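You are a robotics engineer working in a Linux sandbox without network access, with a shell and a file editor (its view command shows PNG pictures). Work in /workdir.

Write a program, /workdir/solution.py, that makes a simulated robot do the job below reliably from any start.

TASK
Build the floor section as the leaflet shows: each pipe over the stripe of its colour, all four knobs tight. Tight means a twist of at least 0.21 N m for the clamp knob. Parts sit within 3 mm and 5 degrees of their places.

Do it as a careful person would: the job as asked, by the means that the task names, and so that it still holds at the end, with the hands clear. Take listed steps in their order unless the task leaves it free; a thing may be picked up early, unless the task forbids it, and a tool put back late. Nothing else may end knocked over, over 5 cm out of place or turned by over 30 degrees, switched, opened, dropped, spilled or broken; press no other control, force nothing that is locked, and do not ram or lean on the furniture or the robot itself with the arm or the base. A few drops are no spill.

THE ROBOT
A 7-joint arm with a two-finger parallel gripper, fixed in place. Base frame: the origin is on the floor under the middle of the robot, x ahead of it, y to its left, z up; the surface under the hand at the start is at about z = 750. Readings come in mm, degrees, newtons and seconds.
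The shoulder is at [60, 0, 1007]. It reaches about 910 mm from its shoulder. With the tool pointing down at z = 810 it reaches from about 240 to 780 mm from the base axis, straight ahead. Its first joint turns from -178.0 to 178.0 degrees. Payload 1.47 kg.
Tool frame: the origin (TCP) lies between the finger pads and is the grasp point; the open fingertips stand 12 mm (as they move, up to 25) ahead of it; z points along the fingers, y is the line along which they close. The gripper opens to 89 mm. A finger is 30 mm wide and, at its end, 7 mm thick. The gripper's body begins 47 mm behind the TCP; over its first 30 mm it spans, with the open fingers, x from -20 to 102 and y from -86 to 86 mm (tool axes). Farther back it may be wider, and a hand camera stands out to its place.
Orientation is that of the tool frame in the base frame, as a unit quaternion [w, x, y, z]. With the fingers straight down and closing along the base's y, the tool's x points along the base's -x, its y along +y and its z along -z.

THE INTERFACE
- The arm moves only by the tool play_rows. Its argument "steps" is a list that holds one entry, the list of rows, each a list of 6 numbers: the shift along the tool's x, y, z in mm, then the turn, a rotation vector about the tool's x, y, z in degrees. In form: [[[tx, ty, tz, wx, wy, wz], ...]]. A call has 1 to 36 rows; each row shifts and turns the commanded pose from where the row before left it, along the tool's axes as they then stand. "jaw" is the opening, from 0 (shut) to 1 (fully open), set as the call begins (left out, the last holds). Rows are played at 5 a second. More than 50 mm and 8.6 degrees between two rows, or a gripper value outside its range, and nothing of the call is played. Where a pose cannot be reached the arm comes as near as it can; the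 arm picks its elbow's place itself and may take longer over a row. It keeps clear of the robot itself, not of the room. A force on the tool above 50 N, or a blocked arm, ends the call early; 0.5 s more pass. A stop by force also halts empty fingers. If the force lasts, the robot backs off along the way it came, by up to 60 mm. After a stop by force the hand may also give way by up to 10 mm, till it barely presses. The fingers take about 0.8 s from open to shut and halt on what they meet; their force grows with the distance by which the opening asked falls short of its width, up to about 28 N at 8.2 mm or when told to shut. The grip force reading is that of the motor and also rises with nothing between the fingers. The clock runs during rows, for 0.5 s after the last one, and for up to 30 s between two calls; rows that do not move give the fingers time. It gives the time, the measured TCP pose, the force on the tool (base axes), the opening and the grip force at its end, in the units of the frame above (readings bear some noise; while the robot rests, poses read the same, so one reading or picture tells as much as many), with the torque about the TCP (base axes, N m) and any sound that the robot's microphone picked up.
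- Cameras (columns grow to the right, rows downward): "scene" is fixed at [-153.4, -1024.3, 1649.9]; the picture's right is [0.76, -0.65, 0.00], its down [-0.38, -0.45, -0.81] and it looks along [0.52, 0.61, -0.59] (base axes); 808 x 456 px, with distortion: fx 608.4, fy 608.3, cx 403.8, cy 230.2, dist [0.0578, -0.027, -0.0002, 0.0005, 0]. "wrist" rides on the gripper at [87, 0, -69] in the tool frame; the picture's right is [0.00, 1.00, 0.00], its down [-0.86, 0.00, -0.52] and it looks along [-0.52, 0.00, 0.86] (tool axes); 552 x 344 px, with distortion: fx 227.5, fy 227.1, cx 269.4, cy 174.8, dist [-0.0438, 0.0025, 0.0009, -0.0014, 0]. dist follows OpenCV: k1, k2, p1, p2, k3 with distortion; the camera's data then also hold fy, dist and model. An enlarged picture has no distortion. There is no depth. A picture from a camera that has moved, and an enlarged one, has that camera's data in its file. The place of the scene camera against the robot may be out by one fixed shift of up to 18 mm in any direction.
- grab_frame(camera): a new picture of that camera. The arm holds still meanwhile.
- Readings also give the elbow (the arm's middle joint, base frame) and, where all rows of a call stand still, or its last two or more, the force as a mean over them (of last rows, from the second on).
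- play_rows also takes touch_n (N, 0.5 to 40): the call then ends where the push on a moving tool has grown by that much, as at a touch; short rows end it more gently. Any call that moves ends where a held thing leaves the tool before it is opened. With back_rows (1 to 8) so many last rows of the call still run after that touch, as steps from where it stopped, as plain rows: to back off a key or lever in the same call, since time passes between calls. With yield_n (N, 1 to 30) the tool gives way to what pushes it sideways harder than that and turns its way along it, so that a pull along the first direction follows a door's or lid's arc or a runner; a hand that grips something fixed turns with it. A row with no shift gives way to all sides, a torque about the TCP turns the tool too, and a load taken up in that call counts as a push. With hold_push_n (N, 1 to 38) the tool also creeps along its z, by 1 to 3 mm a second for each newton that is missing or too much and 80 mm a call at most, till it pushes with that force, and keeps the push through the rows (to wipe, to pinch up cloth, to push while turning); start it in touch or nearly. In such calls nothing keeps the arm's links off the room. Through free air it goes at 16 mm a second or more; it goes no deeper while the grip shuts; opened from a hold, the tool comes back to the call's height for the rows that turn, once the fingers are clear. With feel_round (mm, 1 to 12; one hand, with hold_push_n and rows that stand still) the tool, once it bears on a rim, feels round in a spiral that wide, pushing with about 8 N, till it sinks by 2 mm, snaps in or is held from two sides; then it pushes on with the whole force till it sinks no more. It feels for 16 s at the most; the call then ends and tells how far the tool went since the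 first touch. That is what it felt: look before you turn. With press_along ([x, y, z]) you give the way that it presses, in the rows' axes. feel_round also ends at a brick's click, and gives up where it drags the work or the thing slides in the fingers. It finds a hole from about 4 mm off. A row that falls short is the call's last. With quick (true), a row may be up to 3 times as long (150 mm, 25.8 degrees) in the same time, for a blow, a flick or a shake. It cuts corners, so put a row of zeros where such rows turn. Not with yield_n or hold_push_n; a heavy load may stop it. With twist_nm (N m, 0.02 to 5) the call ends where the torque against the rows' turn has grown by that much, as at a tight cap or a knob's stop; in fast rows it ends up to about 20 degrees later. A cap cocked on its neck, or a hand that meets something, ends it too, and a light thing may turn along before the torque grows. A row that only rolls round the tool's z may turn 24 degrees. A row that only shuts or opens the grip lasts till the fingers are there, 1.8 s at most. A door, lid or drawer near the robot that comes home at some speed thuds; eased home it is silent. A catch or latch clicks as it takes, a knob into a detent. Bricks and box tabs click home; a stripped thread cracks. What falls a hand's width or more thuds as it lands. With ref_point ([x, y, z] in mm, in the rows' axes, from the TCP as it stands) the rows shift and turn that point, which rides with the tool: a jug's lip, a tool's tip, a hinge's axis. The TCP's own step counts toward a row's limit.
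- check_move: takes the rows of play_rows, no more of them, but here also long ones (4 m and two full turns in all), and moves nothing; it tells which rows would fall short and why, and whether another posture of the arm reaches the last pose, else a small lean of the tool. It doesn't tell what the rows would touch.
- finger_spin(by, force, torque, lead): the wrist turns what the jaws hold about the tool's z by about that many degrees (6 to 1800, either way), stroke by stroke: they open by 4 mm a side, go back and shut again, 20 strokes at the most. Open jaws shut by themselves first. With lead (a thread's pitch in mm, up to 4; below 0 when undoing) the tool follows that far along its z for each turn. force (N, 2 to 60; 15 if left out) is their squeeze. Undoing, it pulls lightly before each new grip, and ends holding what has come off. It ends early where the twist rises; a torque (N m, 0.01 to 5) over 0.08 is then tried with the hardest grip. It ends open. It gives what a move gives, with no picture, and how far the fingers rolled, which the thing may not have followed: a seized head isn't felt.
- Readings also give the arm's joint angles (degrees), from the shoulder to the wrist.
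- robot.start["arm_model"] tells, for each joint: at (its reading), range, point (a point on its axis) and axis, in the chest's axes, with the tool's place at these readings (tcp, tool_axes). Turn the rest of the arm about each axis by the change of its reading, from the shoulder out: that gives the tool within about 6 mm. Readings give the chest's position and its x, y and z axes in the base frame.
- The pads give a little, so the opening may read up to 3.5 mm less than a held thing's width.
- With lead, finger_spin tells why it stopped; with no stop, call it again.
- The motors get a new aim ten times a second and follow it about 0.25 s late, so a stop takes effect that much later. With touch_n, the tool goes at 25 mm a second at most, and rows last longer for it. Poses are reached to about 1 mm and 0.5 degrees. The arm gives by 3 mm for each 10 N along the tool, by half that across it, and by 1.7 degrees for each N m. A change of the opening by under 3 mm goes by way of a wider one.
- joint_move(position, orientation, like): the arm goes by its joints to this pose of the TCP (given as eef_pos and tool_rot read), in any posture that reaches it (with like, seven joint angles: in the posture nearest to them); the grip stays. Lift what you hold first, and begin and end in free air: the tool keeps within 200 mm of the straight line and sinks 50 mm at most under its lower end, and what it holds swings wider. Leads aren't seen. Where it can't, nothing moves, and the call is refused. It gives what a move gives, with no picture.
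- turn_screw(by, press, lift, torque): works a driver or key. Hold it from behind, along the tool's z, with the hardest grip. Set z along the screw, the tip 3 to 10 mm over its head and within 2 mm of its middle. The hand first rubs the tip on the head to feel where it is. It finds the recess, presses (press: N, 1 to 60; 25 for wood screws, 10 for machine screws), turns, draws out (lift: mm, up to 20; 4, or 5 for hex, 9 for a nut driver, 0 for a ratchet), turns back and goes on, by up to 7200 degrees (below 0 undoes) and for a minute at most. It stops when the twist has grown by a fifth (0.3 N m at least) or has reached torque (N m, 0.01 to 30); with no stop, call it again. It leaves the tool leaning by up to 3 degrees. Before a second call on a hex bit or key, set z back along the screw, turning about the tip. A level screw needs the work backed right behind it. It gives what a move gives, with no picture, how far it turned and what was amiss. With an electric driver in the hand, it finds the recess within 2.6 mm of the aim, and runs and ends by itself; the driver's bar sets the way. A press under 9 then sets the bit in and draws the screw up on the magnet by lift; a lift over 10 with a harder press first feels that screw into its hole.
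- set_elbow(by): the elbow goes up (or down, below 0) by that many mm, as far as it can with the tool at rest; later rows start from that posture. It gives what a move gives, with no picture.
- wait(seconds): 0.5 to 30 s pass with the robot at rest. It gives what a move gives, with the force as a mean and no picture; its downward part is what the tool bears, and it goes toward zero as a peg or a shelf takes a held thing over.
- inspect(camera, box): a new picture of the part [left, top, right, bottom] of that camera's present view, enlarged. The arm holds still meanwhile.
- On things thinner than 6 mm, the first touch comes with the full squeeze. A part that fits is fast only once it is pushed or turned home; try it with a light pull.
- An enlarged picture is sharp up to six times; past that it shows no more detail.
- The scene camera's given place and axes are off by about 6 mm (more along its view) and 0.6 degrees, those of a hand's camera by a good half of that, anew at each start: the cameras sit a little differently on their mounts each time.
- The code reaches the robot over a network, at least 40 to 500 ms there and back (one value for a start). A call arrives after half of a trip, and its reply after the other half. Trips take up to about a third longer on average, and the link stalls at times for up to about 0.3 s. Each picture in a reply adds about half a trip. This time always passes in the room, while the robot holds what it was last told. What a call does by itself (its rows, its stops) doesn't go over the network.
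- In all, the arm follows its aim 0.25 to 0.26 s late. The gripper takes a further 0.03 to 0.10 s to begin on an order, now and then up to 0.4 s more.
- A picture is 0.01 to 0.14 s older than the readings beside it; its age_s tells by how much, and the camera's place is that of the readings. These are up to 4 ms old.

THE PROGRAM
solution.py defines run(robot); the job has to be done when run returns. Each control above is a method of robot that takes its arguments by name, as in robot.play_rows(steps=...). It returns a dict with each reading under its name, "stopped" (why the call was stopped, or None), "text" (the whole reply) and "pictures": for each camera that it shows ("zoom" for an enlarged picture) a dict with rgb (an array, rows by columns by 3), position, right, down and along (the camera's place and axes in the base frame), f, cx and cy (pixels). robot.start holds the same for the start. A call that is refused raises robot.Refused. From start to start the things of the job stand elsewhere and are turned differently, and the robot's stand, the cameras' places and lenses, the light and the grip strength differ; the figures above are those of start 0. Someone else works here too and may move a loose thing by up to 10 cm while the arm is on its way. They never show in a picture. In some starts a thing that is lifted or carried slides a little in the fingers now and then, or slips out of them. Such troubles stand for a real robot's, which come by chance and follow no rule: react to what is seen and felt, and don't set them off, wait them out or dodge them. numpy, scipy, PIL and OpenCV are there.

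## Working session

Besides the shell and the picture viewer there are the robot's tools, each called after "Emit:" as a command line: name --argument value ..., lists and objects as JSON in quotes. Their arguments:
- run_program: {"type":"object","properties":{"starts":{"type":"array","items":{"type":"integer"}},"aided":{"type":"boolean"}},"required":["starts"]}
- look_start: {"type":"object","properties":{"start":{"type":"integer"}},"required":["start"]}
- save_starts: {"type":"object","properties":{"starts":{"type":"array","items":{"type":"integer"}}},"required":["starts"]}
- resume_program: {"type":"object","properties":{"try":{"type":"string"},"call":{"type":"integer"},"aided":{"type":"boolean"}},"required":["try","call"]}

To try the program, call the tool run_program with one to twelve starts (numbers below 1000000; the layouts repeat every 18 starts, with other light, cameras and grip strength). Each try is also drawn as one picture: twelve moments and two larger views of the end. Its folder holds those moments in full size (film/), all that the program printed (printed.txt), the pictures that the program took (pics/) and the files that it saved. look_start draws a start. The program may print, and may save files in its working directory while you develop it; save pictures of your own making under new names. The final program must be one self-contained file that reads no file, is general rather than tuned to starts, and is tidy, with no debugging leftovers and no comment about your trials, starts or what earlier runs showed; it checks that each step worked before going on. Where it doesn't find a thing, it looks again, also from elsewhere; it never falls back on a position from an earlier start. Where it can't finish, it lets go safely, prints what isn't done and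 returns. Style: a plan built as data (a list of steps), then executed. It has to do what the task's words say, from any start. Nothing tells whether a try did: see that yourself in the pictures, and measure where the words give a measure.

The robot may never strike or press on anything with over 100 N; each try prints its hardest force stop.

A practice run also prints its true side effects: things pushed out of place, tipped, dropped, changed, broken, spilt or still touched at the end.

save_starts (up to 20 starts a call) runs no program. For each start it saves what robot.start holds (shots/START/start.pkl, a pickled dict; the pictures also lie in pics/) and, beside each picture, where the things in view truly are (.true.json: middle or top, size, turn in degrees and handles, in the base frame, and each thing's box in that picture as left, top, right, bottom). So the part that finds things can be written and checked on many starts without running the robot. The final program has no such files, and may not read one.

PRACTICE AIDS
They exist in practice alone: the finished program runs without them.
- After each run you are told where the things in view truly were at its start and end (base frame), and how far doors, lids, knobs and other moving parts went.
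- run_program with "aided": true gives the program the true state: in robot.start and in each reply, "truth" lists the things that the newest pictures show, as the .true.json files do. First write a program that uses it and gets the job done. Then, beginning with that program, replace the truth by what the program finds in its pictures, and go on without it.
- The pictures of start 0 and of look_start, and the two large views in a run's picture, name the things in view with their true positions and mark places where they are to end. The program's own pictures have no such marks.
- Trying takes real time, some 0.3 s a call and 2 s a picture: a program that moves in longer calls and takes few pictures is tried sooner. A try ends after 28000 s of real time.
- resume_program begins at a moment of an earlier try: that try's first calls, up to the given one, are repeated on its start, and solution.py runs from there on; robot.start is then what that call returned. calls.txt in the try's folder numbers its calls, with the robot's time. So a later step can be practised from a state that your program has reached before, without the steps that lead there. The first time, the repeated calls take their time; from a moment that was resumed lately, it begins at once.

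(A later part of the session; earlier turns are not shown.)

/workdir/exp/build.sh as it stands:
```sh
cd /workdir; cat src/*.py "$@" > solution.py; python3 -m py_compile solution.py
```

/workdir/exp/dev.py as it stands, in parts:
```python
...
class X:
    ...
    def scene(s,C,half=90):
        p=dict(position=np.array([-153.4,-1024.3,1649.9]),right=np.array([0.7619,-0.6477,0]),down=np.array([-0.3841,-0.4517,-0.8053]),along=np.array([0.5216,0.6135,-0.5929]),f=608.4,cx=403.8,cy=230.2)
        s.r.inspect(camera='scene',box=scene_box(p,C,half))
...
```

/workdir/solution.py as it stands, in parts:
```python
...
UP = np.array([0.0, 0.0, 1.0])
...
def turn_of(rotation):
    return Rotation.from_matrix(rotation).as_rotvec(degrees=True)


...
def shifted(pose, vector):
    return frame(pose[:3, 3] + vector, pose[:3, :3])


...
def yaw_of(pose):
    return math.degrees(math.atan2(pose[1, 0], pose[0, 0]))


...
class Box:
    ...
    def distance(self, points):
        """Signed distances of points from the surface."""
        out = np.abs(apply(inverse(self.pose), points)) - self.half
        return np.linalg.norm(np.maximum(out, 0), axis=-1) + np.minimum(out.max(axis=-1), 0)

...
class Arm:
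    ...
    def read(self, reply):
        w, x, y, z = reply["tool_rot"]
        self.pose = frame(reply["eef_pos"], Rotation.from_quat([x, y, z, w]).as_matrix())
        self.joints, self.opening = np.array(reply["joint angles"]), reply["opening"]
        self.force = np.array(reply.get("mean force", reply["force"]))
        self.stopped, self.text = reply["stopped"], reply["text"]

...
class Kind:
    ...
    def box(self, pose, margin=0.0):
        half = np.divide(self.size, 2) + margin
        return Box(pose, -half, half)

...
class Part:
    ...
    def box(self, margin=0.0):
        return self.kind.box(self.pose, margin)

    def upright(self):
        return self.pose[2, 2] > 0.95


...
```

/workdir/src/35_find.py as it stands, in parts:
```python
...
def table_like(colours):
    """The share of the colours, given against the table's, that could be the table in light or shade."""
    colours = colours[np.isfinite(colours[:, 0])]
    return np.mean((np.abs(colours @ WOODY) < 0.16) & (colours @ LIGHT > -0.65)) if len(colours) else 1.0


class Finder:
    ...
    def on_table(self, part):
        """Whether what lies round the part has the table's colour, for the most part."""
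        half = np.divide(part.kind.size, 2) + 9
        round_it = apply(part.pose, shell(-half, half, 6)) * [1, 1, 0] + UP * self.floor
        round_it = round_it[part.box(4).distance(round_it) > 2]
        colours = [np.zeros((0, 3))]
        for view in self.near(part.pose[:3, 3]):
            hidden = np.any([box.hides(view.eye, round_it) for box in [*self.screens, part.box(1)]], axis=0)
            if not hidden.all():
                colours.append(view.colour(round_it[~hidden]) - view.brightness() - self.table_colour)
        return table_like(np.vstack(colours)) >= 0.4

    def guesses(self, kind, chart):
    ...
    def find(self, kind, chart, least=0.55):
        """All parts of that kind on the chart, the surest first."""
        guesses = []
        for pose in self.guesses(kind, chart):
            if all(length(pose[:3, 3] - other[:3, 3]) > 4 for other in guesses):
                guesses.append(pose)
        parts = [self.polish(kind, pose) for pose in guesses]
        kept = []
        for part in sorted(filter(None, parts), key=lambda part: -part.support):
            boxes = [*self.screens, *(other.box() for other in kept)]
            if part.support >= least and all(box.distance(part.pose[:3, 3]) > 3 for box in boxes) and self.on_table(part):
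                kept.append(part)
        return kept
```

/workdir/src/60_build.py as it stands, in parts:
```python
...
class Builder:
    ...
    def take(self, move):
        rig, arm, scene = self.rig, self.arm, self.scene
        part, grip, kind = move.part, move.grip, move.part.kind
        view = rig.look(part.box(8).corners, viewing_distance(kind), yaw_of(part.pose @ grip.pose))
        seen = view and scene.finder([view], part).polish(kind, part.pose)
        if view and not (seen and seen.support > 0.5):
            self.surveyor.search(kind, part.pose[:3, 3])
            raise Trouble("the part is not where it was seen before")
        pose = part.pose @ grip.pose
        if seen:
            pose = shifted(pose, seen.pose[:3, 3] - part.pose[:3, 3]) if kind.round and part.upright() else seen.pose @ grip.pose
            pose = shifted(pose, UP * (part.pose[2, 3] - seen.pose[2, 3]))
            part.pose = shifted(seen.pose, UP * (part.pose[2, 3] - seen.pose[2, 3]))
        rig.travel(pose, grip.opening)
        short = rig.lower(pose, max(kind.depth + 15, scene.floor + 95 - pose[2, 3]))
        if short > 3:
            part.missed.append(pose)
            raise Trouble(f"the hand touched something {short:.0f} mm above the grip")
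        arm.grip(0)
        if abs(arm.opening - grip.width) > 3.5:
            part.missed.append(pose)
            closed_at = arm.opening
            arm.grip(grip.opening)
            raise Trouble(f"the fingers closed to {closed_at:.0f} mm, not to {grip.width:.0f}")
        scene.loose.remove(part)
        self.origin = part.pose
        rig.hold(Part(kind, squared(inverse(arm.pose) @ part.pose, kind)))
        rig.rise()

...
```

View /workdir/start0/pics/000_scene.png

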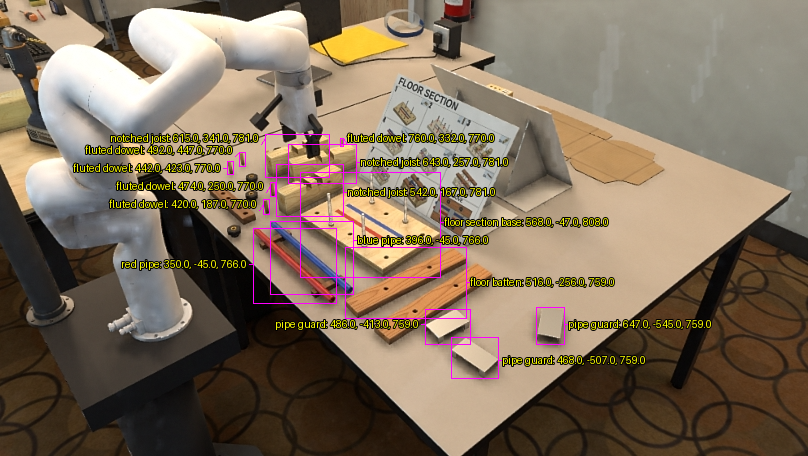

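```bash
cd /workdir && python3 - <<'E'
import re
p='src/35_find.py'; s=open(p).read()
s=s.replace('''        return table_like(np.vstack(colours)) >= 0.4
''','''        return table_like(np.vstack(colours)) >= (0.4 if part.upright() else 0.6)
''')
s=s.replace('''            if part.support >= least and all(box.distance(part.pose[:3, 3]) > 3 for box in boxes) and self.on_table(part):
''','''            if (part.support >= least and all(box.distance(part.pose[:3, 3]) > 3 for box in boxes)
                    and (max(kind.size) > 100 or self.on_table(part))):
''')
open(p,'w').write(s)
p='src/60_build.py'; s=open(p).read()
s=s.replace('''            pose = shifted(pose, UP * (part.pose[2, 3] - seen.pose[2, 3]))
            part.pose = shifted(seen.pose, UP * (part.pose[2, 3] - seen.pose[2, 3]))
''','''            z = min((scene.floor + prop + kind.size[int(np.abs(part.pose[2, :3]).argmax())] / 2 for prop in kind.props),
                    key=lambda z: abs(z - seen.pose[2, 3]))
            pose = shifted(pose, UP * (z - seen.pose[2, 3]))
            part.pose = shifted(seen.pose, UP * (z - seen.pose[2, 3]))
''')
open(p,'w').write(s)
E
cat > exp/log.py <<'E'

# ---- development logging
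import time as _time, pickle as _pickle
np.set_printoptions(suppress=True,linewidth=200,precision=1)
_STD=('clock','eef_pos','tool_rot','force','moment','opening','grasp_force','joint angles','elbow','chest position','chest axes',"joints allow a turn about the tool's z of",'mean force')
class _Spy:
    def __init__(s,robot): s.r=robot; s.start=robot.start; s.Refused=robot.Refused; s.n=0; s.pic=0; s.clock=0; s.truth=None; s.f=open('log.txt','w')
    def __getattr__(s,name):
        def call(**k):
            s.n+=1
            try: r=getattr(s.r,name)(**k)
            except s.Refused as e:
                s.say(f'REFUSED {name} {e}'); raise
            s.clock=r.get('clock',s.clock)
            if r.get('truth'): s.truth=r['truth']
            if name=='inspect': s.pic+=1
            else:
                extra=[l for l in r['text'].split('\n') if l.split(':')[0] not in _STD and 'stops so far' not in l]
                o={a:b for a,b in k.items() if a not in('steps','position','orientation','like')}
                s.f.write(f"   #{s.n} t{s.clock:.0f} {name} {len(k['steps'][0]) if 'steps' in k else ''} {o} {r['eef_pos']} F{r['force']} op{r['opening']} g{r['grasp_force']} {extra or ''}\n"); s.f.flush()
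            return r
        return call
    def say(s,t): s.f.write(f'#{s.n} t{s.clock:.0f} {t}\n'); s.f.flush()
_spy=None
def _tw(T): return np.r_[T[:3,3],turn_of(T[:3,:3])]
def _wrap(cls,name,fmt):
    old=getattr(cls,name)
    def new(self,*a,**k):
        r=old(self,*a,**k)
        try: _spy.say(f'{name} '+fmt(self,r,*a,**k))
        except Exception as e: _spy.say(f'{name} logfail {e!r}')
        return r
    setattr(cls,name,new)
_print=print
def print(*a):
    _spy.say('PRINT '+' '.join(map(str,a)))
    if not str(a[0]).endswith(': done'): _print(f'#{_spy.n} t{_spy.clock:.0f}',*a)
def _parts(sc): return ' | '.join(f'{p.kind.name} {p.pose[:3,3]} {yaw_of(p.pose):.0f} {p.support:.2f}{"" if p.upright() else "L"}' for p in sc.loose)
_wrap(Surveyor,'survey',lambda s,r,k:_parts(s.scene))
_wrap(Surveyor,'search',lambda s,r,k,p:_parts(s.scene))
_wrap(Surveyor,'calibrate_camera',lambda s,r,o:f'{s.rig.mount_error.round(2).tolist()} base {_tw(s.scene.base)}')
_wrap(Surveyor,'track_base',lambda s,r,*a,**k:f'{r} {_tw(s.scene.base).round(2).tolist()}')
_wrap(Builder,'take',lambda s,r,m:f'{m.part.kind.name} at {_tw(m.part.pose)} cost {m.cost:.1f} held {_tw(s.rig.held.pose)}')
_wrap(Builder,'check_hold',lambda s,r,*a:f'{s.rig.held.kind.name} sup {r[0].support:.2f} n {r[0].count} d {r[1][:3,3]-s.rig.held.pose[:3,3]} rot {turn_of(r[1][:3,:3]@s.rig.held.pose[:3,:3].T)}')
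_wrap(Builder,'check_seat',lambda s,r,st:f'{st.name} sup {r[0].support:.2f} n {r[0].count} d {_tw(r[1])}')
_run=run
def run(robot):
    global _spy
    _spy=_Spy(robot); t=_time.process_time()
    _run(_spy)
    _print('calls',_spy.n,'pics',_spy.pic,'clock',_spy.clock,'cpu',round(_time.process_time()-t))
E
sh exp/build.sh exp/log.py && wc -l solution.py
```

```text
1578 solution.py
```

Emit:
run_program --starts '[0,1,2,4]'

```text
start 0: the program ran to its end; ended at 1491 s after 478 calls; force stops 0; side effects: none; picture: runs/014_start0/film.png
truly, at the start (base frame, mm): floor section base middle [568.0, -47.0, 808.0], turned -85.0 degrees; fluted dowel middle [420.0, 187.0, 770.0], turned 3.0 degrees; fluted dowel middle [442.0, 423.0, 770.0], turned -107.0 degrees; fluted dowel middle [760.0, 332.0, 770.0], turned -59.0 degrees; fluted dowel middle [492.0, 447.0, 770.0], turned 45.0 degrees; fluted dowel middle [474.0, 250.0, 770.0], turned 153.0 degrees; fluted dowel middle [555.0, 413.0, 770.0], turned -50.0 degrees; notched joist middle [542.0, 167.0, 781.0], turned -86.0 degrees; pipe guard middle [486.0, -413.0, 759.0], turned -95.0 degrees; notched joist middle [643.0, 257.0, 781.0], turned 78.0 degrees; pipe guard middle [647.0, -545.0, 759.0], turned 123.0 degrees; notched joist middle [615.0, 341.0, 781.0], turned -92.0 degrees; pipe guard middle [468.0, -507.0, 759.0], turned 6.0 degrees; red pipe middle [350.0, -45.0, 766.0], turned -90.0 degrees; blue pipe middle [396.0, -45.0, 766.0], turned -90.0 degrees; floor batten middle [516.0, -256.0, 759.0], turned -4.0 degrees
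truly, at the end (base frame, mm): floor section base middle [563.0, -31.0, 808.0], turned -84.0 degrees; notched joist middle [551.0, 93.0, 807.0], turned -84.0 degrees; pipe guard middle [551.0, 93.0, 832.0], turned -84.0 degrees; notched joist middle [563.0, -31.0, 807.0], turned 96.0 degrees; pipe guard middle [574.0, -157.0, 832.0], turned -85.0 degrees; notched joist middle [575.0, -156.0, 807.0], turned -84.0 degrees; pipe guard middle [563.0, -31.0, 832.0], turned 96.0 degrees; red pipe middle [545.0, -34.0, 830.0], turned -84.0 degrees; blue pipe middle [580.0, -31.0, 830.0], turned -84.0 degrees; floor batten middle [631.0, -24.0, 848.0], turned -85.0 degrees; floor batten middle [496.0, -39.0, 848.0], turned -84.0 degrees; clamp knob middle [637.0, -84.0, 867.0], turned -100.0 degrees; clamp knob middle [625.0, 35.0, 867.0], turned 62.0 degrees; clamp knob middle [502.0, -98.0, 867.0], turned 74.0 degrees; clamp knob middle [490.0, 22.0, 867.0], turned -123.0 degrees; pipe rest middle [373.0, -45.0, 757.0], turned -90.0 degrees
#148 t302 dowel 6: it stands 15 mm above its seat
#156 t326 dowel 6: it stands 14 mm above its seat
#164 t351 dowel 6: it stands 10 mm above its seat
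#164 t351 dowel 6: it does not go in
#181 t373 dowel 6: the part is not where it was seen before
#478 t1490 The floor section is built.
calls 478 pics 117 clock 1490.4 cpu 77

start 1: the program ran to its end; ended at 1455 s after 431 calls; force stops 0; side effects: none; picture: runs/014_start1/film.png
truly, at the start (base frame, mm): floor section base middle [499.0, -110.0, 808.0], turned 90.0 degrees; fluted dowel middle [217.0, 127.0, 770.0], turned -100.0 degrees; fluted dowel middle [294.0, 356.0, 770.0], turned -5.0 degrees; fluted dowel middle [376.0, -116.0, 770.0], turned -79.0 degrees; fluted dowel middle [336.0, -18.0, 770.0], turned 15.0 degrees; fluted dowel middle [301.0, 428.0, 770.0], turned -19.0 degrees; fluted dowel middle [229.0, 275.0, 770.0], turned 160.0 degrees; notched joist middle [409.0, 128.0, 781.0], turned -85.0 degrees; pipe guard middle [664.0, -425.0, 759.0], turned -81.0 degrees; notched joist middle [471.0, 223.0, 781.0], turned -89.0 degrees; pipe guard middle [413.0, -502.0, 759.0], turned 62.0 degrees; notched joist middle [539.0, 390.0, 781.0], turned -42.0 degrees; pipe guard middle [279.0, -508.0, 759.0], turned 137.0 degrees; red pipe middle [250.0, -95.0, 766.0], turned -90.0 degrees; blue pipe middle [296.0, -95.0, 766.0], turned -90.0 degrees; floor batten middle [415.0, -303.0, 759.0], turned 0.0 degrees
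truly, at the end (base frame, mm): floor section base middle [497.0, -111.0, 808.0], turned 90.0 degrees; notched joist middle [497.0, -236.0, 807.0], turned -90.0 degrees; pipe guard middle [499.0, 15.0, 832.0], turned -90.0 degrees; notched joist middle [497.0, -110.0, 807.0], turned -90.0 degrees; pipe guard middle [497.0, -236.0, 832.0], turned 90.0 degrees; notched joist middle [498.0, 15.0, 807.0], turned -90.0 degrees; pipe guard middle [500.0, -110.0, 832.0], turned -90.0 degrees; red pipe middle [516.0, -111.0, 830.0], turned -90.0 degrees; blue pipe middle [480.0, -109.0, 830.0], turned -90.0 degrees; floor batten middle [565.0, -111.0, 848.0], turned 90.0 degrees; floor batten middle [430.0, -110.0, 848.0], turned -90.0 degrees; clamp knob middle [429.0, -170.0, 867.0], turned -22.0 degrees; clamp knob middle [566.0, -51.0, 867.0], turned -171.0 degrees; clamp knob middle [430.0, -50.0, 867.0], turned 59.0 degrees; clamp knob middle [565.0, -171.0, 867.0], turned 42.0 degrees; leaflet middle [707.0, -85.0, 883.0], turned -90.0 degrees
#156 t321 making room for joist 1: the hand can't get at the part
#395 t1232 knob 4: the spot chosen for a new grip is not bare
#431 t1455 The floor section is built.
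calls 431 pics 105 clock 1455.0 cpu 97

start 2: the program ran to its end; ended at 1751 s after 587 calls; force stops 0; side effects: none; picture: runs/014_start2/film.png
truly, at the start (base frame, mm): floor section base middle [444.0, 74.0, 808.0], turned -83.0 degrees; fluted dowel middle [217.0, 221.0, 770.0], turned -33.0 degrees; fluted dowel middle [361.0, 332.0, 770.0], turned -45.0 degrees; fluted dowel middle [342.0, 377.0, 770.0], turned 73.0 degrees; fluted dowel middle [248.0, 247.0, 770.0], turned 27.0 degrees; fluted dowel middle [501.0, 539.0, 770.0], turned -37.0 degrees; fluted dowel middle [348.0, 437.0, 770.0], turned 111.0 degrees; notched joist middle [460.0, 278.0, 781.0], turned -89.0 degrees; pipe guard middle [312.0, -421.0, 759.0], turned 144.0 degrees; notched joist middle [554.0, 348.0, 781.0], turned -90.0 degrees; pipe guard middle [464.0, -402.0, 759.0], turned 13.0 degrees; notched joist middle [479.0, 422.0, 781.0], turned -97.0 degrees; pipe guard middle [733.0, -341.0, 759.0], turned 58.0 degrees; red pipe middle [250.0, 55.0, 766.0], turned -90.0 degrees; blue pipe middle [296.0, 55.0, 766.0], turned -90.0 degrees; floor batten middle [396.0, -149.0, 759.0], turned 0.0 degrees
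truly, at the end (base frame, mm): floor section base middle [438.0, 65.0, 808.0], turned -83.0 degrees; fluted dowel middle [325.0, 133.0, 755.0], turned -5.0 degrees; notched joist middle [424.0, 191.0, 807.0], turned -84.0 degrees; pipe guard middle [436.0, 65.0, 832.0], turned -83.0 degrees; notched joist middle [438.0, 66.0, 807.0], turned -83.0 degrees; pipe guard middle [426.0, 191.0, 832.0], turned 96.0 degrees; notched joist middle [452.0, -59.0, 807.0], turned -83.0 degrees; pipe guard middle [452.0, -59.0, 832.0], turned 97.0 degrees; red pipe middle [421.0, 64.0, 830.0], turned -84.0 degrees; blue pipe middle [456.0, 69.0, 830.0], turned 96.0 degrees; floor batten middle [370.0, 58.0, 848.0], turned 96.0 degrees; floor batten middle [505.0, 74.0, 848.0], turned 97.0 degrees; clamp knob middle [498.0, 133.0, 869.0], turned -103.0 degrees; clamp knob middle [512.0, 14.0, 867.0], turned -167.0 degrees; clamp knob middle [363.0, 117.0, 867.0], turned 46.0 degrees; clamp knob middle [377.0, -2.0, 867.0], turned -176.0 degrees
#76 t160 dowel 2: it stands 13 mm above its seat
#84 t184 dowel 2: it stands 11 mm above its seat
#158 t334 dowel 6: the part is not where it was seen before
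#220 t448 joist 1: it stands 5 mm above its seat
#228 t474 joist 1: it stands 8 mm above its seat
#236 t499 joist 1: it stands 9 mm above its seat
#236 t499 joist 1: it does not go in
#257 t543 joist 1: it stands 9 mm above its seat
#265 t567 joist 1: it stands 9 mm above its seat
#273 t592 joist 1: it stands 4 mm above its seat
#273 t592 joist 1: it does not go in
#294 t636 joist 1: it stands 4 mm above its seat
#302 t661 joist 1: it stands 3 mm above its seat
#335 t713 making room for joist 3: the spot chosen for a new grip is not bare
#426 t887 guard 2: the part is not where it was seen before
#587 t1750 The floor section is built.
calls 587 pics 153 clock 1750.5 cpu 108

start 4: the program ran to its end; ended at 497 s after 265 calls; force stops 0; side effects: none; picture: runs/014_start4/film.png
truly, at the start (base frame, mm): floor section base middle [427.0, 64.0, 808.0], turned -90.0 degrees; fluted dowel middle [218.0, 304.0, 770.0], turned -35.0 degrees; fluted dowel middle [237.0, 521.0, 770.0], turned -123.0 degrees; fluted dowel middle [213.0, 352.0, 770.0], turned -49.0 degrees; fluted dowel middle [285.0, 483.0, 770.0], turned -7.0 degrees; fluted dowel middle [222.0, 558.0, 770.0], turned -79.0 degrees; fluted dowel middle [556.0, 185.0, 770.0], turned 16.0 degrees; notched joist middle [465.0, 287.0, 781.0], turned -89.0 degrees; pipe guard middle [290.0, -358.0, 759.0], turned -163.0 degrees; notched joist middle [486.0, 349.0, 781.0], turned -86.0 degrees; pipe guard middle [383.0, -415.0, 759.0], turned 170.0 degrees; notched joist middle [510.0, 488.0, 781.0], turned 76.0 degrees; pipe guard middle [637.0, -359.0, 759.0], turned 57.0 degrees; red pipe middle [205.0, -45.0, 758.0], turned -92.0 degrees; blue pipe middle [296.0, 55.0, 766.0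], turned -90.0 degrees; floor batten middle [413.0, -165.0, 759.0], turned 1.0 degrees
truly, at the end (base frame, mm): floor section base middle [418.0, 60.0, 808.0], turned -93.0 degrees; notched joist middle [426.0, 185.0, 807.0], turned -93.0 degrees; pipe guard middle [290.0, -358.0, 759.0], turned -163.0 degrees; notched joist middle [419.0, 60.0, 807.0], turned -93.0 degrees; pipe guard middle [383.0, -415.0, 759.0], turned 170.0 degrees; notched joist middle [413.0, -64.0, 807.0], turned 87.0 degrees; pipe guard middle [637.0, -359.0, 759.0], turned 57.0 degrees; red pipe middle [402.0, 62.0, 830.0], turned 87.0 degrees; blue pipe middle [296.0, 55.0, 766.0], turned -90.0 degrees; floor batten middle [413.0, -165.0, 759.0], turned 1.0 degrees; floor batten middle [481.0, -243.0, 759.0], turned -3.0 degrees; clamp knob middle [310.0, 545.0, 760.0], turned 101.0 degrees; clamp knob middle [321.0, 294.0, 760.0], turned 32.0 degrees; clamp knob middle [328.0, 383.0, 760.0], turned -82.0 degrees; clamp knob middle [349.0, 481.0, 760.0], turned -43.0 degrees; pipe rest middle [273.0, 55.0, 757.0], turned -90.0 degrees
#207 t377 joist 3: it stands 3 mm above its seat
#215 t402 joist 3: it stands 3 mm above its seat
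#223 t427 joist 3: it stands 2 mm above its seat
#223 t427 joist 3: it does not go in
#265 t497 making room for blue pipe 1: the hand can't get at the part
#265 t497 blue pipe 1: the hand can't get at the part
#265 t497 blue pipe 1: the hand can't get at the part
#265 t497 blue pipe 1: the hand can't get at the part
#265 t497 blue pipe 1: the hand can't get at the part
#265 t497 blue pipe 1: the hand can't get at the part
#265 t497 blue pipe 1: the hand can't get at the part
#265 t497 blue pipe 1: the hand can't get at the part
#265 t497 blue pipe 1: the hand can't get at the part
#265 t497 Not done: blue pipe 1, guard 1, guard 2, guard 3, batten 1, batten 2, knob 1, knob 2, knob 3, knob 4
calls 265 pics 67 clock 496.6 cpu 90
```

```bash
cd /workdir && ls runs/014_start0 && grep -v '^   #' runs/014_start0/log.txt | cut -c1-220 | head -170
```

```text
calls.txt
film
film.png
log.txt
pics
printed.txt
solution.py
#15 t36 calibrate_camera [-0.59, 0.85, -0.36, -0.04, -0.11, 0.14] base [566.5 -47.2 776.1   0.    0.  -85.2]
#47 t75 survey joist [641.5 257.4 781.2] 168 0.83 | joist [540.3 167.1 780.3] 4 0.78 | joist [613.6 341.5 781.7] 178 0.77 | batten [ 516.8 -344.2  758.2] 1 0.94 | batten [ 514.7 -256.9  757.8] 176 0.89 | red pipe [348.1 
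#54 t117 take dowel at [417.6 187.2 770.1   0.    0.    0. ] cost 0.2 held [  0.7  -0.   29.1 180.    0.    0.2]
#56 t119 track_base True [566.07, -45.39, 776.07, 0.0, 0.0, -85.27]
#58 t120 check_hold dowel sup 0.97 n 39 d [0.9 0.1 2.7] rot [-0.   1.1 -0. ]
#65 t139 check_seat dowel 1 sup 0.88 n 16 d [-0.1 -3.3  0.1  0.   0.   0. ]
#65 t139 PRINT dowel 1: done
#72 t150 take dowel at [472.2 250.2 770.1   0.    0.    0. ] cost 0.1 held [  0.1  -0.   27.8 173.7  46.8   0.2]
#74 t152 track_base True [564.5, -47.02, 776.07, 0.0, 0.0, -84.51]
#76 t154 check_hold dowel sup 0.95 n 39 d [1.8 0.1 1.3] rot [-0.  -0.9  0. ]
#81 t160 check_seat dowel 2 sup 0.95 n 21 d [-0.   1.1  0.   0.   0.   0. ]
#81 t160 PRINT dowel 2: done
#88 t173 take dowel at [552.7 412.8 770.1   0.    0.    0. ] cost 0.5 held [  0.3   0.   27.3 166.3  68.5   0. ]
#90 t176 track_base True [564.98, -46.77, 776.07, 0.0, 0.0, -84.62]
#92 t178 check_hold dowel sup 1.00 n 39 d [2.  0.  1.5] rot [ 0.  0. -0.]
#99 t192 check_seat dowel 3 sup 0.94 n 17 d [0.5 0.5 0.  0.  0.  0. ]
#99 t192 PRINT dowel 3: done
#106 t206 take dowel at [440.2 422.9 770.1   0.    0.    0. ] cost 0.2 held [ -0.8  -0.   27.7 166.3  68.9   0.2]
#108 t210 track_base True [564.69, -46.63, 776.07, 0.0, 0.0, -84.47]
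#110 t212 check_hold dowel sup 1.00 n 39 d [1.2 0.2 2.1] rot [ 0. -0. -0.]
#117 t227 check_seat dowel 4 sup 0.71 n 17 d [-0.6 -1.1  0.1  0.   0.   0. ]
#117 t227 PRINT dowel 4: done
#124 t242 take dowel at [758.1 331.4 770.1   0.    0.    0. ] cost 3.3 held [ -3.9   0.   27.  173.4  22.7  30.3]
#126 t245 track_base True [564.23, -46.58, 776.07, 0.0, 0.0, -84.66]
#128 t247 check_hold dowel sup 0.93 n 30 d [1.8 0.1 2.2] rot [-0.  -0.6  0. ]
#135 t263 check_seat dowel 5 sup 0.17 n 24 d [-2.2  2.4 -0.   0.   0.   0. ]
#135 t263 PRINT dowel 5: done
#142 t277 take dowel at [489.4 447.  770.1   0.    0.    0. ] cost 0.0 held [  -0.2    0.    28.1 -166.1  -68.8   -0. ]
#144 t281 track_base True [562.16, -39.04, 776.07, 0.0, 0.0, -83.78]
#146 t283 check_hold dowel sup 0.97 n 40 d [0.2 0.2 2.2] rot [ 0.   0.7 -0. ]
#148 t302 PRINT dowel 6: it stands 15 mm above its seat
#152 t305 track_base True [561.77, -36.29, 776.07, 0.0, 0.0, -83.78]
#154 t307 check_hold dowel sup 0.67 n 39 d [0.1 0.1 2.5] rot [-0.  -1.5  0. ]
#156 t326 PRINT dowel 6: it stands 14 mm above its seat
#160 t330 track_base True [561.19, -33.44, 776.07, 0.0, 0.0, -83.91]
#162 t332 check_hold dowel sup 0.69 n 39 d [1.5 0.1 2.2] rot [ 0.   0.3 -0. ]
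#164 t351 PRINT dowel 6: it stands 10 mm above its seat
#164 t351 PRINT dowel 6: it does not go in
#168 t358 check_hold dowel sup 0.36 n 39 d [-0.2  0.2  1.9] rot [-0.  -1.9 -0. ]
#181 t373 search joist [641.5 257.4 781.2] 168 0.83 | joist [540.3 167.1 780.3] 4 0.78 | joist [613.6 341.5 781.7] 178 0.77 | batten [ 516.8 -344.2  758.2] 1 0.94 | batten [ 514.7 -256.9  757.8] 176 0.89 | red pipe [348.
#181 t373 PRINT dowel 6: the part is not where it was seen before
#189 t388 take dowel at [487.8 446.1 755.1 -34.1  85.2  34.1] cost 7.8 held [ -4.1   0.   30.2  61.2   0.  169.2]
#191 t393 track_base True [561.09, -35.13, 776.07, 0.0, 0.0, -83.88]
#193 t395 check_hold dowel sup 0.88 n 49 d [ 1.9 -0.1  2.1] rot [ 0.  -2.1  0. ]
#200 t413 check_seat dowel 6 sup 0.76 n 17 d [-3.9  0.4  0.1  0.   0.   0. ]
#200 t413 PRINT dowel 6: done
#207 t424 take joist at [539.9 167.2 781.6   0.    0.    4.2] cost 0.0 held [  0.4  -0.   28.6 180.    0.   -0.2]
#209 t425 track_base True [561.5, -31.0, 776.07, 0.0, 0.0, -84.29]
#211 t427 check_hold joist sup 0.78 n 128 d [-0.1 -0.   2.6] rot [ 0.  -0.6  0. ]
#216 t433 check_seat joist 1 sup 0.90 n 138 d [ 0.1  0.5 -2.7  0.   0.  -0.2]
#216 t433 PRINT joist 1: done
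#224 t447 take joist at [641.3 257.9 781.6   0.    0.  167.7] cost 0.1 held [ -0.   -0.   27.4  -0.  180.    0. ]
#226 t449 track_base True [562.36, -30.69, 776.07, 0.0, 0.0, -84.22]
#228 t451 check_hold joist sup 0.80 n 138 d [0.  0.1 2.6] rot [-0.  -0.1 -0. ]
#233 t457 check_seat joist 2 sup 0.88 n 138 d [-0.1 -0.2 -2.2  0.   0.  -0.2]
#233 t457 PRINT joist 2: done
#240 t470 take joist at [613.4 341.6 781.6   0.    0.  177.7] cost 0.1 held [  0.5   0.   27.6  -0.  179.9  -0. ]
#242 t474 track_base True [562.34, -33.03, 776.07, 0.0, 0.0, -84.41]
#244 t475 check_hold joist sup 0.69 n 138 d [2.2 0.5 1. ] rot [ 0.   0.2 -0. ]
#249 t482 check_seat joist 3 sup 0.89 n 138 d [-0.1  1.2 -2.7  0.   0.  -0. ]
#249 t482 PRINT joist 3: done
#258 t502 take batten at [ 514.7 -256.2  759.1    0.     0.   176.3] cost 3.0 held [-90.2   0.   19.8   0.  179.9  -0. ]
#260 t506 check_hold batten sup 0.81 n 80 d [-0.3  0.1  2.4] rot [-0.   0.1  0. ]
#271 t530 take red pipe at [348.5 -44.7 766.1   0.    0.   89.9] cost 1.9 held [ -73.3    0.    20.2    0.  -179.9   -0. ]
#273 t532 track_base True [562.27, -32.19, 776.07, 0.0, 0.0, -84.32]
#275 t534 check_hold red pipe sup 0.89 n 91 d [1.1 0.2 0.1] rot [-0. -1.  0.]
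#280 t541 check_seat red pipe 1 sup 0.98 n 110 d [-0.4 -0.  -0.   0.   0.  -0.2]
#280 t541 PRINT red pipe 1: done
#288 t554 take blue pipe at [394.4 -44.8 766.1   0.    0.   89.9] cost 2.8 held [ -73.6    0.    20.1   -0.  -180.     0. ]
#290 t556 track_base True [562.68, -32.08, 776.07, 0.0, 0.0, -84.36]
#292 t557 check_hold blue pipe sup 0.91 n 91 d [1.2 0.1 0.1] rot [ 0.  -0.9  0. ]
#297 t565 check_seat blue pipe 1 sup 0.99 n 110 d [ 0.6 -1.3 -0.4  0.   0.  -0. ]
#297 t565 PRINT blue pipe 1: done
#304 t579 take guard at [ 484.5 -412.6  759.3    0.     0.   175.2] cost 1.6 held [  0.8   0.   26.9  -0.  179.9  -0. ]
#306 t583 track_base True [561.26, -31.17, 776.07, 0.0, 0.0, -84.46]
#308 t584 check_hold guard sup 0.98 n 84 d [1.3 0.1 2.6] rot [ 0.  -0.9 -0. ]
#313 t592 check_seat guard 1 sup 1.00 n 84 d [ 0.4 -0.8 -3.3  0.   0.  -0. ]
#313 t592 PRINT guard 1: done
#320 t606 take guard at [ 465.9 -505.5  759.3    0.     0.    95.8] cost 1.6 held [  -0.1    0.    27.2   -0.  -179.8    0. ]
#322 t609 track_base True [561.73, -31.1, 776.07, 0.0, 0.0, -84.44]
#324 t610 check_hold guard sup 0.86 n 84 d [ 2.1 -0.   1.8] rot [-0.  -1.4 -0. ]
#329 t616 check_seat guard 2 sup 0.98 n 84 d [ 0.2  0.7 -3.4  0.   0.  -0.1]
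#329 t616 PRINT guard 2: done
#338 t632 take guard at [ 644.9 -545.1  759.3    0.     0.    33.1] cost 7.1 held [  -4.7    0.    19.2 -110.5  110.5  -29.5]
#340 t634 check_hold guard sup 0.96 n 84 d [0.9 0.2 2.7] rot [ 0.  0. -0.]
#352 t659 take guard at [ 520.2 -460.9  759.3    0.     0.    45. ] cost 2.2 held [ -0.4   0.   28.    0.  179.9   0. ]
#354 t663 track_base True [562.14, -32.27, 776.07, 0.0, 0.0, -84.33]
#356 t664 check_hold guard sup 0.95 n 84 d [-0.4  0.1  2.5] rot [-0.  -0.9  0. ]
#362 t673 check_seat guard 3 sup 1.00 n 84 d [-2.5  0.1 -4.   0.   0.  -0.2]
#362 t673 PRINT guard 3: done
#369 t686 take batten at [ 600.8  240.5  759.1   -0.    -0.  -165. ] cost 1.0 held [   1.     0.    19.9    0.  -180.    -0. ]
#371 t690 track_base True [563.46, -31.94, 776.07, 0.0, 0.0, -85.07]
#373 t691 check_hold batten sup 0.81 n 108 d [1.5 0.  2.3] rot [-0.  -0.1  0. ]
#380 t704 check_seat batten 1 sup 0.88 n 160 d [-2.3 -1.3 -1.4  0.   0.   0.3]
#380 t704 PRINT batten 1: done
#387 t719 take batten at [ 516.9 -344.2  759.1    0.     0.     0.9] cost 1.1 held [  -0.2   -0.    19.5 -180.     0.    -0.4]
#389 t722 track_base True [561.81, -30.59, 776.07, 0.0, 0.0, -84.82]
#391 t723 check_hold batten sup 0.81 n 108 d [1.8 0.  2.5] rot [-0.  -0.1 -0. ]
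#398 t735 check_seat batten 2 sup 0.77 n 162 d [ 2.2  0.5 -1.6  0.   0.   0.5]
#398 t735 PRINT batten 2: done
#405 t749 take knob at [309.4 153.8 761.3   0.    0.    1.3] cost 0.0 held [  0.4   0.   24.6 178.4  22.9   0. ]
#407 t752 track_base True [562.72, -34.57, 776.07, 0.0, 0.0, -84.51]
#409 t753 check_hold knob sup 0.98 n 86 d [1.9 0.1 2.3] rot [ 0.  -0.1 -0. ]
#418 t930 check_seat knob 1 sup 1.00 n 87 d [-3.3 -0.6 -0.5  0.   0.  -3.6]
#418 t930 PRINT knob 1: done
#426 t944 take knob at [418.8 264.9 761.3   0.    0.    0. ] cost 0.0 held [  -0.2   -0.    23.  -178.4  -24.3   -0.4]
#428 t948 track_base True [562.5, -32.64, 776.07, 0.0, 0.0, -84.39]
#430 t950 check_hold knob sup 0.95 n 86 d [1.7 0.1 2.4] rot [0. 0. 0.]
#439 t1125 check_seat knob 2 sup 1.00 n 86 d [-0.9  0.2 -0.6  0.   0.  14.6]
#439 t1125 PRINT knob 2: done
#447 t1139 take knob at [462.3 342.5 761.3   0.    0.   -3.8] cost 0.1 held [ -0.1  -0.   23.6 178.2  24.8  -0. ]
#449 t1142 track_base True [562.14, -31.96, 776.07, 0.0, 0.0, -84.63]
#451 t1143 check_hold knob sup 0.97 n 86 d [1.9 0.1 2.3] rot [-0. -0.  0.]
#459 t1306 check_seat knob 3 sup 1.00 n 86 d [ 0.2 -0.6 -0.3  0.   0.  -8.5]
#459 t1306 PRINT knob 3: done
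#466 t1321 take knob at [595.8 424.9 761.3   0.    0.  -21.3] cost 0.0 held [  -0.4   -0.    22.7 -142.5 -109.8   -0. ]
#468 t1325 track_base True [562.16, -33.29, 776.07, 0.0, 0.0, -84.57]
#470 t1327 check_hold knob sup 0.95 n 86 d [1.5 0.1 2.5] rot [ 0.   0.2 -0. ]
#478 t1490 check_seat knob 4 sup 0.99 n 86 d [-1.7 -0.2 -0.7  0.   0.   8.1]
#478 t1490 PRINT knob 4: done
#478 t1490 PRINT The floor section is built.
```

View /workdir/runs/014_start0/film.png

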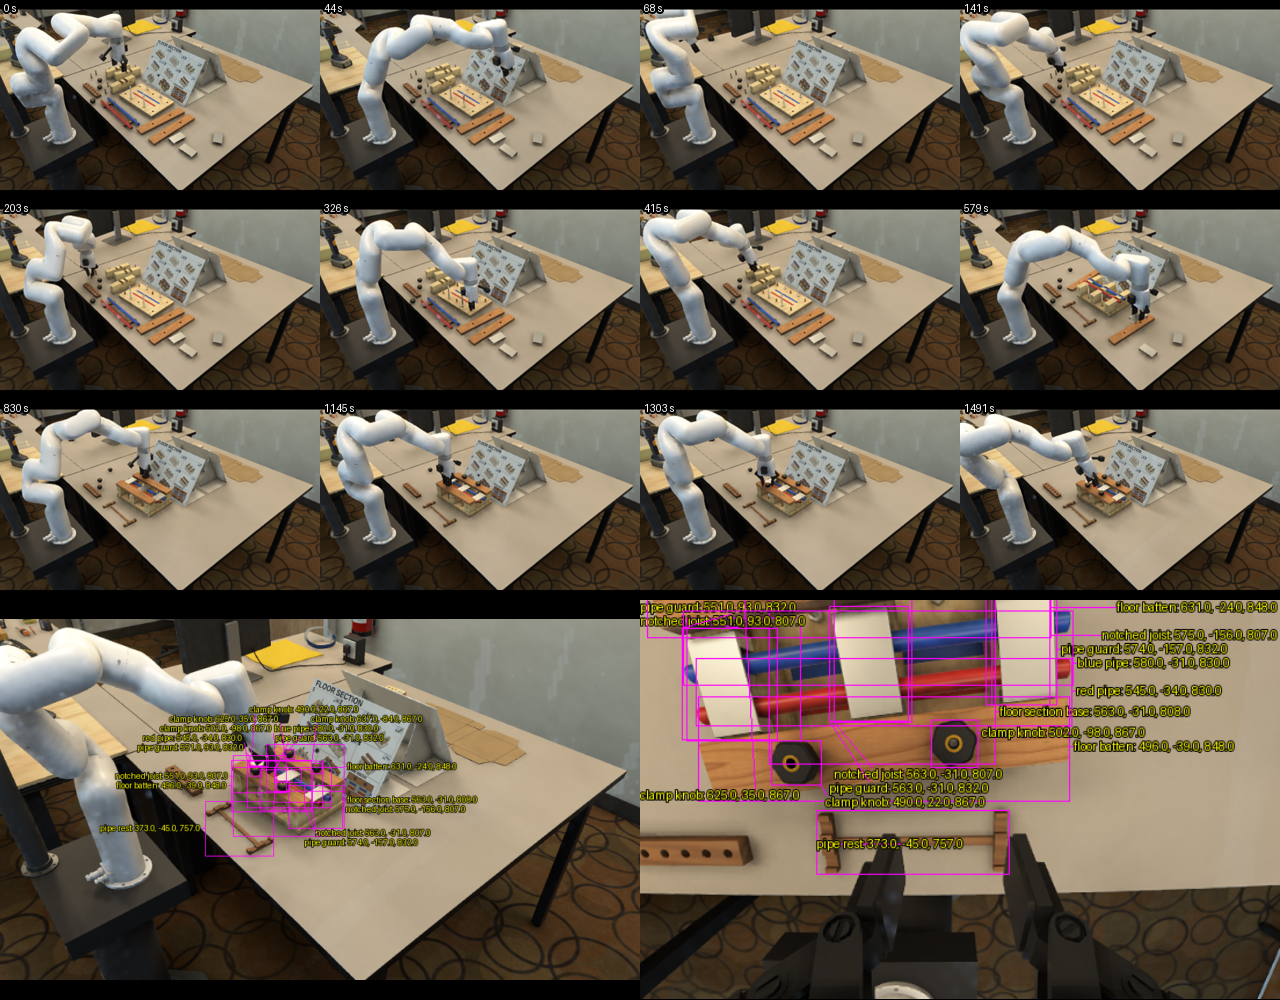

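```bash
cd /workdir && ls -la --time-style=full-iso runs/014_start*/log.txt | cut -c30-; sed -n '/^#47 /,/^#81 .*PRINT/p' runs/014_start0/log.txt | cut -c1-330 | tail -n +2; echo ......; sed -n '/^#124 /,/^#156 /p' runs/014_start0/log.txt | cut -c1-330
```

```text
8 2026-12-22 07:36:44.494186754 +0000 runs/014_start0/log.txt
1 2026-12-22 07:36:24.998186152 +0000 runs/014_start1/log.txt
4 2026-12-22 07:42:02.038196573 +0000 runs/014_start2/log.txt
5 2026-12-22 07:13:20.898143357 +0000 runs/014_start4/log.txt
   #48 t107 play_rows 8 {} [359.5, 189.3, 916.2] F[0.0, -0.5, 0.7] op0.1 g22.1 
   #50 t109 play_rows 3 {'jaw': 0.2696629213483146} [415.4, 187.2, 916.3] F[0.2, -0.3, -0.1] op24.2 g0.0 
   #51 t110 play_rows 3 {} [417.1, 186.7, 844.7] F[-0.4, 0.4, -0.5] op24.2 g0.0 
   #52 t114 play_rows 13 {'touch_n': 4.0} [416.8, 186.6, 799.1] F[1.0, -0.6, 0.4] op24.2 g0.1 
   #53 t115 play_rows 1 {'jaw': 0.0} [416.8, 186.6, 799.2] F[0.3, 0.4, 0.2] op10.3 g27.7 
   #54 t117 play_rows 7 {} [416.4, 187.1, 942.4] F[0.9, -1.0, 0.3] op10.3 g28.1 
#54 t117 take dowel at [417.6 187.2 770.1   0.    0.    0. ] cost 0.2 held [  0.7  -0.   29.1 180.    0.    0.2]
   #55 t119 play_rows 6 {} [613.4, 84.3, 942.3] F[-0.8, 0.4, -0.1] op10.3 g28.2 
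#56 t119 track_base True [566.07, -45.39, 776.07, 0.0, 0.0, -85.27]
   #57 t120 play_rows 5 {} [614.6, 84.9, 837.6] F[-0.5, -0.6, -0.1] op10.3 g27.9 
#58 t120 check_hold dowel sup 0.97 n 39 d [0.9 0.1 2.7] rot [-0.   1.1 -0. ]
   #59 t122 play_rows 9 {'touch_n': 4.0} [614.3, 84.3, 823.2] F[1.5, -1.3, -0.1] op10.3 g27.7 ["stopped in row 7: the force on the tool changed by as much as was asked; the commanded pose now lies on the row's line, as far along as the tool got"]
   #60 t134 play_rows 2 {'hold_push_n': 8, 'feel_round': 3, 'press_along': [-0.003471145478007743, 0.002820930907199376, 0.9999899966989106]} [612.0, 84.0, 805.9] F[-0.1, -0.5, -0.3] op10.3 g27.6 ['the tool went since the first touch: [-2.6, 0.4, -1.0]', 'stopped in row 2: it sank and bears again, or is held from two sides; the 
   #61 t135 play_rows 1 {'jaw': 0.1797752808988764} [611.9, 84.1, 805.8] F[0.4, 0.5, 0.4] op15.4 g0.1 
   #62 t136 play_rows 6 {} [612.5, 84.4, 915.5] F[0.3, -0.7, -0.6] op15.4 g0.1 
   #63 t138 joint_move  {} [611.6, 84.2, 916.8] F[0.5, -0.7, 0.2] op15.4 g0.1 
   #64 t139 play_rows 3 {} [565.4, 109.2, 917.6] F[-0.5, 0.0, -0.6] op15.4 g0.1 
#65 t139 check_seat dowel 1 sup 0.88 n 16 d [-0.1 -3.3  0.1  0.   0.   0. ]
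#65 t139 PRINT dowel 1: done
   #66 t141 play_rows 9 {} [423.7, 223.1, 918.1] F[-0.6, 0.5, 0.3] op15.4 g0.1 
   #68 t143 play_rows 3 {'jaw': 0.2696629213483146} [472.0, 250.3, 914.5] F[-0.2, -0.4, 0.4] op23.7 g0.0 
   #69 t144 play_rows 3 {} [472.2, 250.3, 845.1] F[-0.3, -0.3, 0.8] op23.7 g0.1 
   #70 t147 play_rows 13 {'touch_n': 4.0} [472.0, 250.0, 797.6] F[-1.5, -0.2, 0.1] op23.7 g0.2 
   #71 t148 play_rows 1 {'jaw': 0.0} [472.1, 250.0, 797.9] F[0.0, -0.2, 0.6] op9.5 g27.7 
   #72 t150 play_rows 7 {} [473.0, 250.7, 941.7] F[-0.6, 0.4, -0.3] op9.5 g28.1 
#72 t150 take dowel at [472.2 250.2 770.1   0.    0.    0. ] cost 0.1 held [  0.1  -0.   27.8 173.7  46.8   0.2]
   #73 t152 play_rows 5 {} [495.4, 75.3, 940.8] F[0.9, 0.9, 0.1] op9.5 g27.8 
#74 t152 track_base True [564.5, -47.02, 776.07, 0.0, 0.0, -84.51]
   #75 t154 play_rows 5 {} [492.5, 70.3, 836.9] F[0.9, -0.2, 1.2] op9.5 g27.9 
#76 t154 check_hold dowel sup 0.95 n 39 d [1.8 0.1 1.3] rot [-0.  -0.9  0. ]
   #77 t156 play_rows 9 {'touch_n': 4.0} [493.0, 71.3, 806.1] F[-0.9, -0.7, -0.1] op9.5 g28.7 ["stopped in row 9: the force on the tool changed by as much as was asked; the commanded pose now lies on the row's line, as far along as the tool got"]
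   #78 t158 play_rows 1 {'jaw': 0.1797752808988764} [492.1, 71.8, 806.0] F[0.5, 0.2, -0.1] op15.4 g0.1 
   #79 t159 play_rows 6 {} [491.7, 70.3, 916.1] F[0.2, 0.8, -0.6] op15.4 g0.0 
   #80 t160 play_rows 3 {} [447.3, 38.5, 917.2] F[0.7, 1.0, -0.1] op15.4 g0.0 
#81 t160 check_seat dowel 2 sup 0.95 n 21 d [-0.   1.1  0.   0.   0.   0. ]
#81 t160 PRINT dowel 2: done
......
#124 t242 take dowel at [758.1 331.4 770.1   0.    0.    0. ] cost 3.3 held [ -3.9   0.   27.  173.4  22.7  30.3]
   #125 t245 play_rows 15 {} [630.2, -168.5, 939.7] F[-0.2, -0.1, 0.5] op10.2 g27.7 
#126 t245 track_base True [564.23, -46.58, 776.07, 0.0, 0.0, -84.66]
   #127 t247 play_rows 5 {} [630.9, -166.3, 835.1] F[0.0, 0.6, -1.0] op10.2 g27.9 
#128 t247 check_hold dowel sup 0.93 n 30 d [1.8 0.1 2.2] rot [-0.  -0.6  0. ]
   #129 t249 play_rows 9 {'touch_n': 4.0} [629.9, -166.0, 820.1] F[0.0, 0.0, -0.1] op10.2 g27.8 ["stopped in row 6: the force on the tool changed by as much as was asked; the commanded pose now lies on the row's line, as far along as the tool got"]
   #130 t258 play_rows 2 {'hold_push_n': 8, 'feel_round': 3, 'press_along': [-0.3410905411917135, 0.0001739523370596456, 0.9400304316617248]} [628.8, -153.0, 804.6] F[4.2, 4.4, 7.0] op10.2 g28.2 ['the tool went since the first touch: [-1.0, 12.9, 0.1]']
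   #131 t260 play_rows 1 {'jaw': 0.1797752808988764} [628.8, -152.9, 804.8] F[0.5, 0.2, 1.4] op15.6 g0.2 
   #132 t261 play_rows 6 {} [625.2, -155.3, 911.8] F[-0.3, 0.2, 0.3] op15.6 g0.0 
   #133 t262 joint_move  {} [629.1, -152.6, 918.0] F[-0.1, 0.2, -0.2] op15.6 g0.1 
   #134 t263 play_rows 2 {} [580.7, -170.4, 918.5] F[0.1, 0.1, 0.1] op15.6 g0.0 
#135 t263 check_seat dowel 5 sup 0.17 n 24 d [-2.2  2.4 -0.   0.   0.   0. ]
#135 t263 PRINT dowel 5: done
   #136 t267 play_rows 15 {} [451.1, 404.6, 918.6] F[-0.3, -0.5, -0.4] op15.6 g0.1 
   #138 t269 play_rows 3 {'jaw': 0.2696629213483146} [488.4, 446.3, 916.0] F[-0.7, 0.8, 0.4] op23.6 g0.0 
   #139 t270 play_rows 3 {} [488.9, 447.1, 844.4] F[0.5, -0.4, -0.1] op23.6 g0.1 
   #140 t273 play_rows 13 {'touch_n': 4.0} [489.1, 447.6, 798.2] F[0.3, 0.4, -0.4] op23.6 g0.0 
   #141 t274 play_rows 1 {'jaw': 0.0} [489.1, 447.7, 798.2] F[0.4, 0.4, 0.0] op10.1 g27.6 
   #142 t277 play_rows 7 {} [489.8, 446.0, 941.2] F[1.1, -0.4, 0.5] op10.1 g27.6 
#142 t277 take dowel at [489.4 447.  770.1   0.    0.    0. ] cost 0.0 held [  -0.2    0.    28.1 -166.1  -68.8   -0. ]
   #143 t281 play_rows 17 {} [516.6, -177.1, 940.9] F[0.5, 0.6, -0.1] op10.1 g27.7 
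#144 t281 track_base True [562.16, -39.04, 776.07, 0.0, 0.0, -83.78]
   #145 t283 play_rows 5 {} [516.1, -171.2, 836.7] F[-0.5, 0.1, -1.1] op10.1 g27.7 
#146 t283 check_hold dowel sup 0.97 n 40 d [0.2 0.2 2.2] rot [ 0.   0.7 -0. ]
   #147 t284 play_rows 9 {'touch_n': 4.0} [515.9, -171.1, 823.8] F[0.1, -0.2, -0.1] op10.1 g28.1 ["stopped in row 6: the force on the tool changed by as much as was asked; the commanded pose now lies on the row's line, as far along as the tool got"]
   #148 t302 play_rows 2 {'hold_push_n': 8, 'feel_round': 3, 'press_along': [-0.0016643927967000208, -0.007825846899868368, 0.9999679924462171]} [515.5, -172.7, 821.3] F[2.6, 2.9, 6.7] op10.1 g27.6 ['the tool went since the first touch: [-0.5, -1.5, -2.4]']
#148 t302 PRINT dowel 6: it stands 15 mm above its seat
   #149 t304 play_rows 6 {} [511.7, -174.7, 934.5] F[-0.5, 0.6, 0.6] op10.1 g27.8 
   #150 t304 joint_move  {} [515.6, -172.5, 939.4] F[0.2, 1.0, 0.3] op10.1 g28.3 
   #151 t305 play_rows 1 {} [516.7, -170.8, 940.1] F[0.0, 0.3, 0.2] op10.1 g27.9 
#152 t305 track_base True [561.77, -36.29, 776.07, 0.0, 0.0, -83.78]
   #153 t307 play_rows 5 {} [515.8, -167.1, 835.6] F[0.5, 0.3, -0.4] op10.1 g28.2 
#154 t307 check_hold dowel sup 0.67 n 39 d [0.1 0.1 2.5] rot [-0.  -1.5  0. ]
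   #155 t309 play_rows 9 {'touch_n': 4.0} [516.5, -167.6, 821.2] F[0.4, 0.3, 0.3] op10.1 g28.3 ["stopped in row 6: the force on the tool changed by as much as was asked; the commanded pose now lies on the row's line, as far along as the tool got"]
   #156 t326 play_rows 2 {'hold_push_n': 8, 'feel_round': 3, 'press_along': [-0.0027766921779841694, -0.0035043494514083863, 0.9999900047077827]} [516.5, -169.0, 820.0] F[-0.8, -4.1, 7.3] op9.4 g27.2 ['the tool went since the first touch: [-0.3, -1.5, -0.8]']
#156 t326 PRINT dowel 6: it stands 14 mm above its seat
```

```bash
cd /workdir && head -5 runs/014_start0/calls.txt | cut -c1-200; ls runs/014_start0/pics | head -20; cat runs/014_start0/pics/$(ls runs/014_start0/pics | grep zoom.json | sed -n 22p)
```

```text
1 1.2 s play_rows
2 5.1 s joint_move
3 5.9 s play_rows
4 6.0 s inspect
5 13.1 s play_rows
000_scene.json
000_scene.png
000_wrist.json
000_wrist.png
005_zoom.json
005_zoom.png
008_zoom.json
008_zoom.png
010_zoom.json
010_zoom.png
013_zoom.json
013_zoom.png
015_zoom.json
015_zoom.png
023_zoom.json
023_zoom.png
027_zoom.json
027_zoom.png
029_zoom.json
029_zoom.png
{"position": [691.2, 48.1, 906.7], "right": [-0.4241, -0.9055, -0.0028], "down": [-0.777, 0.3624, 0.5146], "along": [-0.4651, 0.2204, -0.8574], "f": 769.8, "cx": 278.4, "cy": 11.1, "age_s": 0.048}
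```

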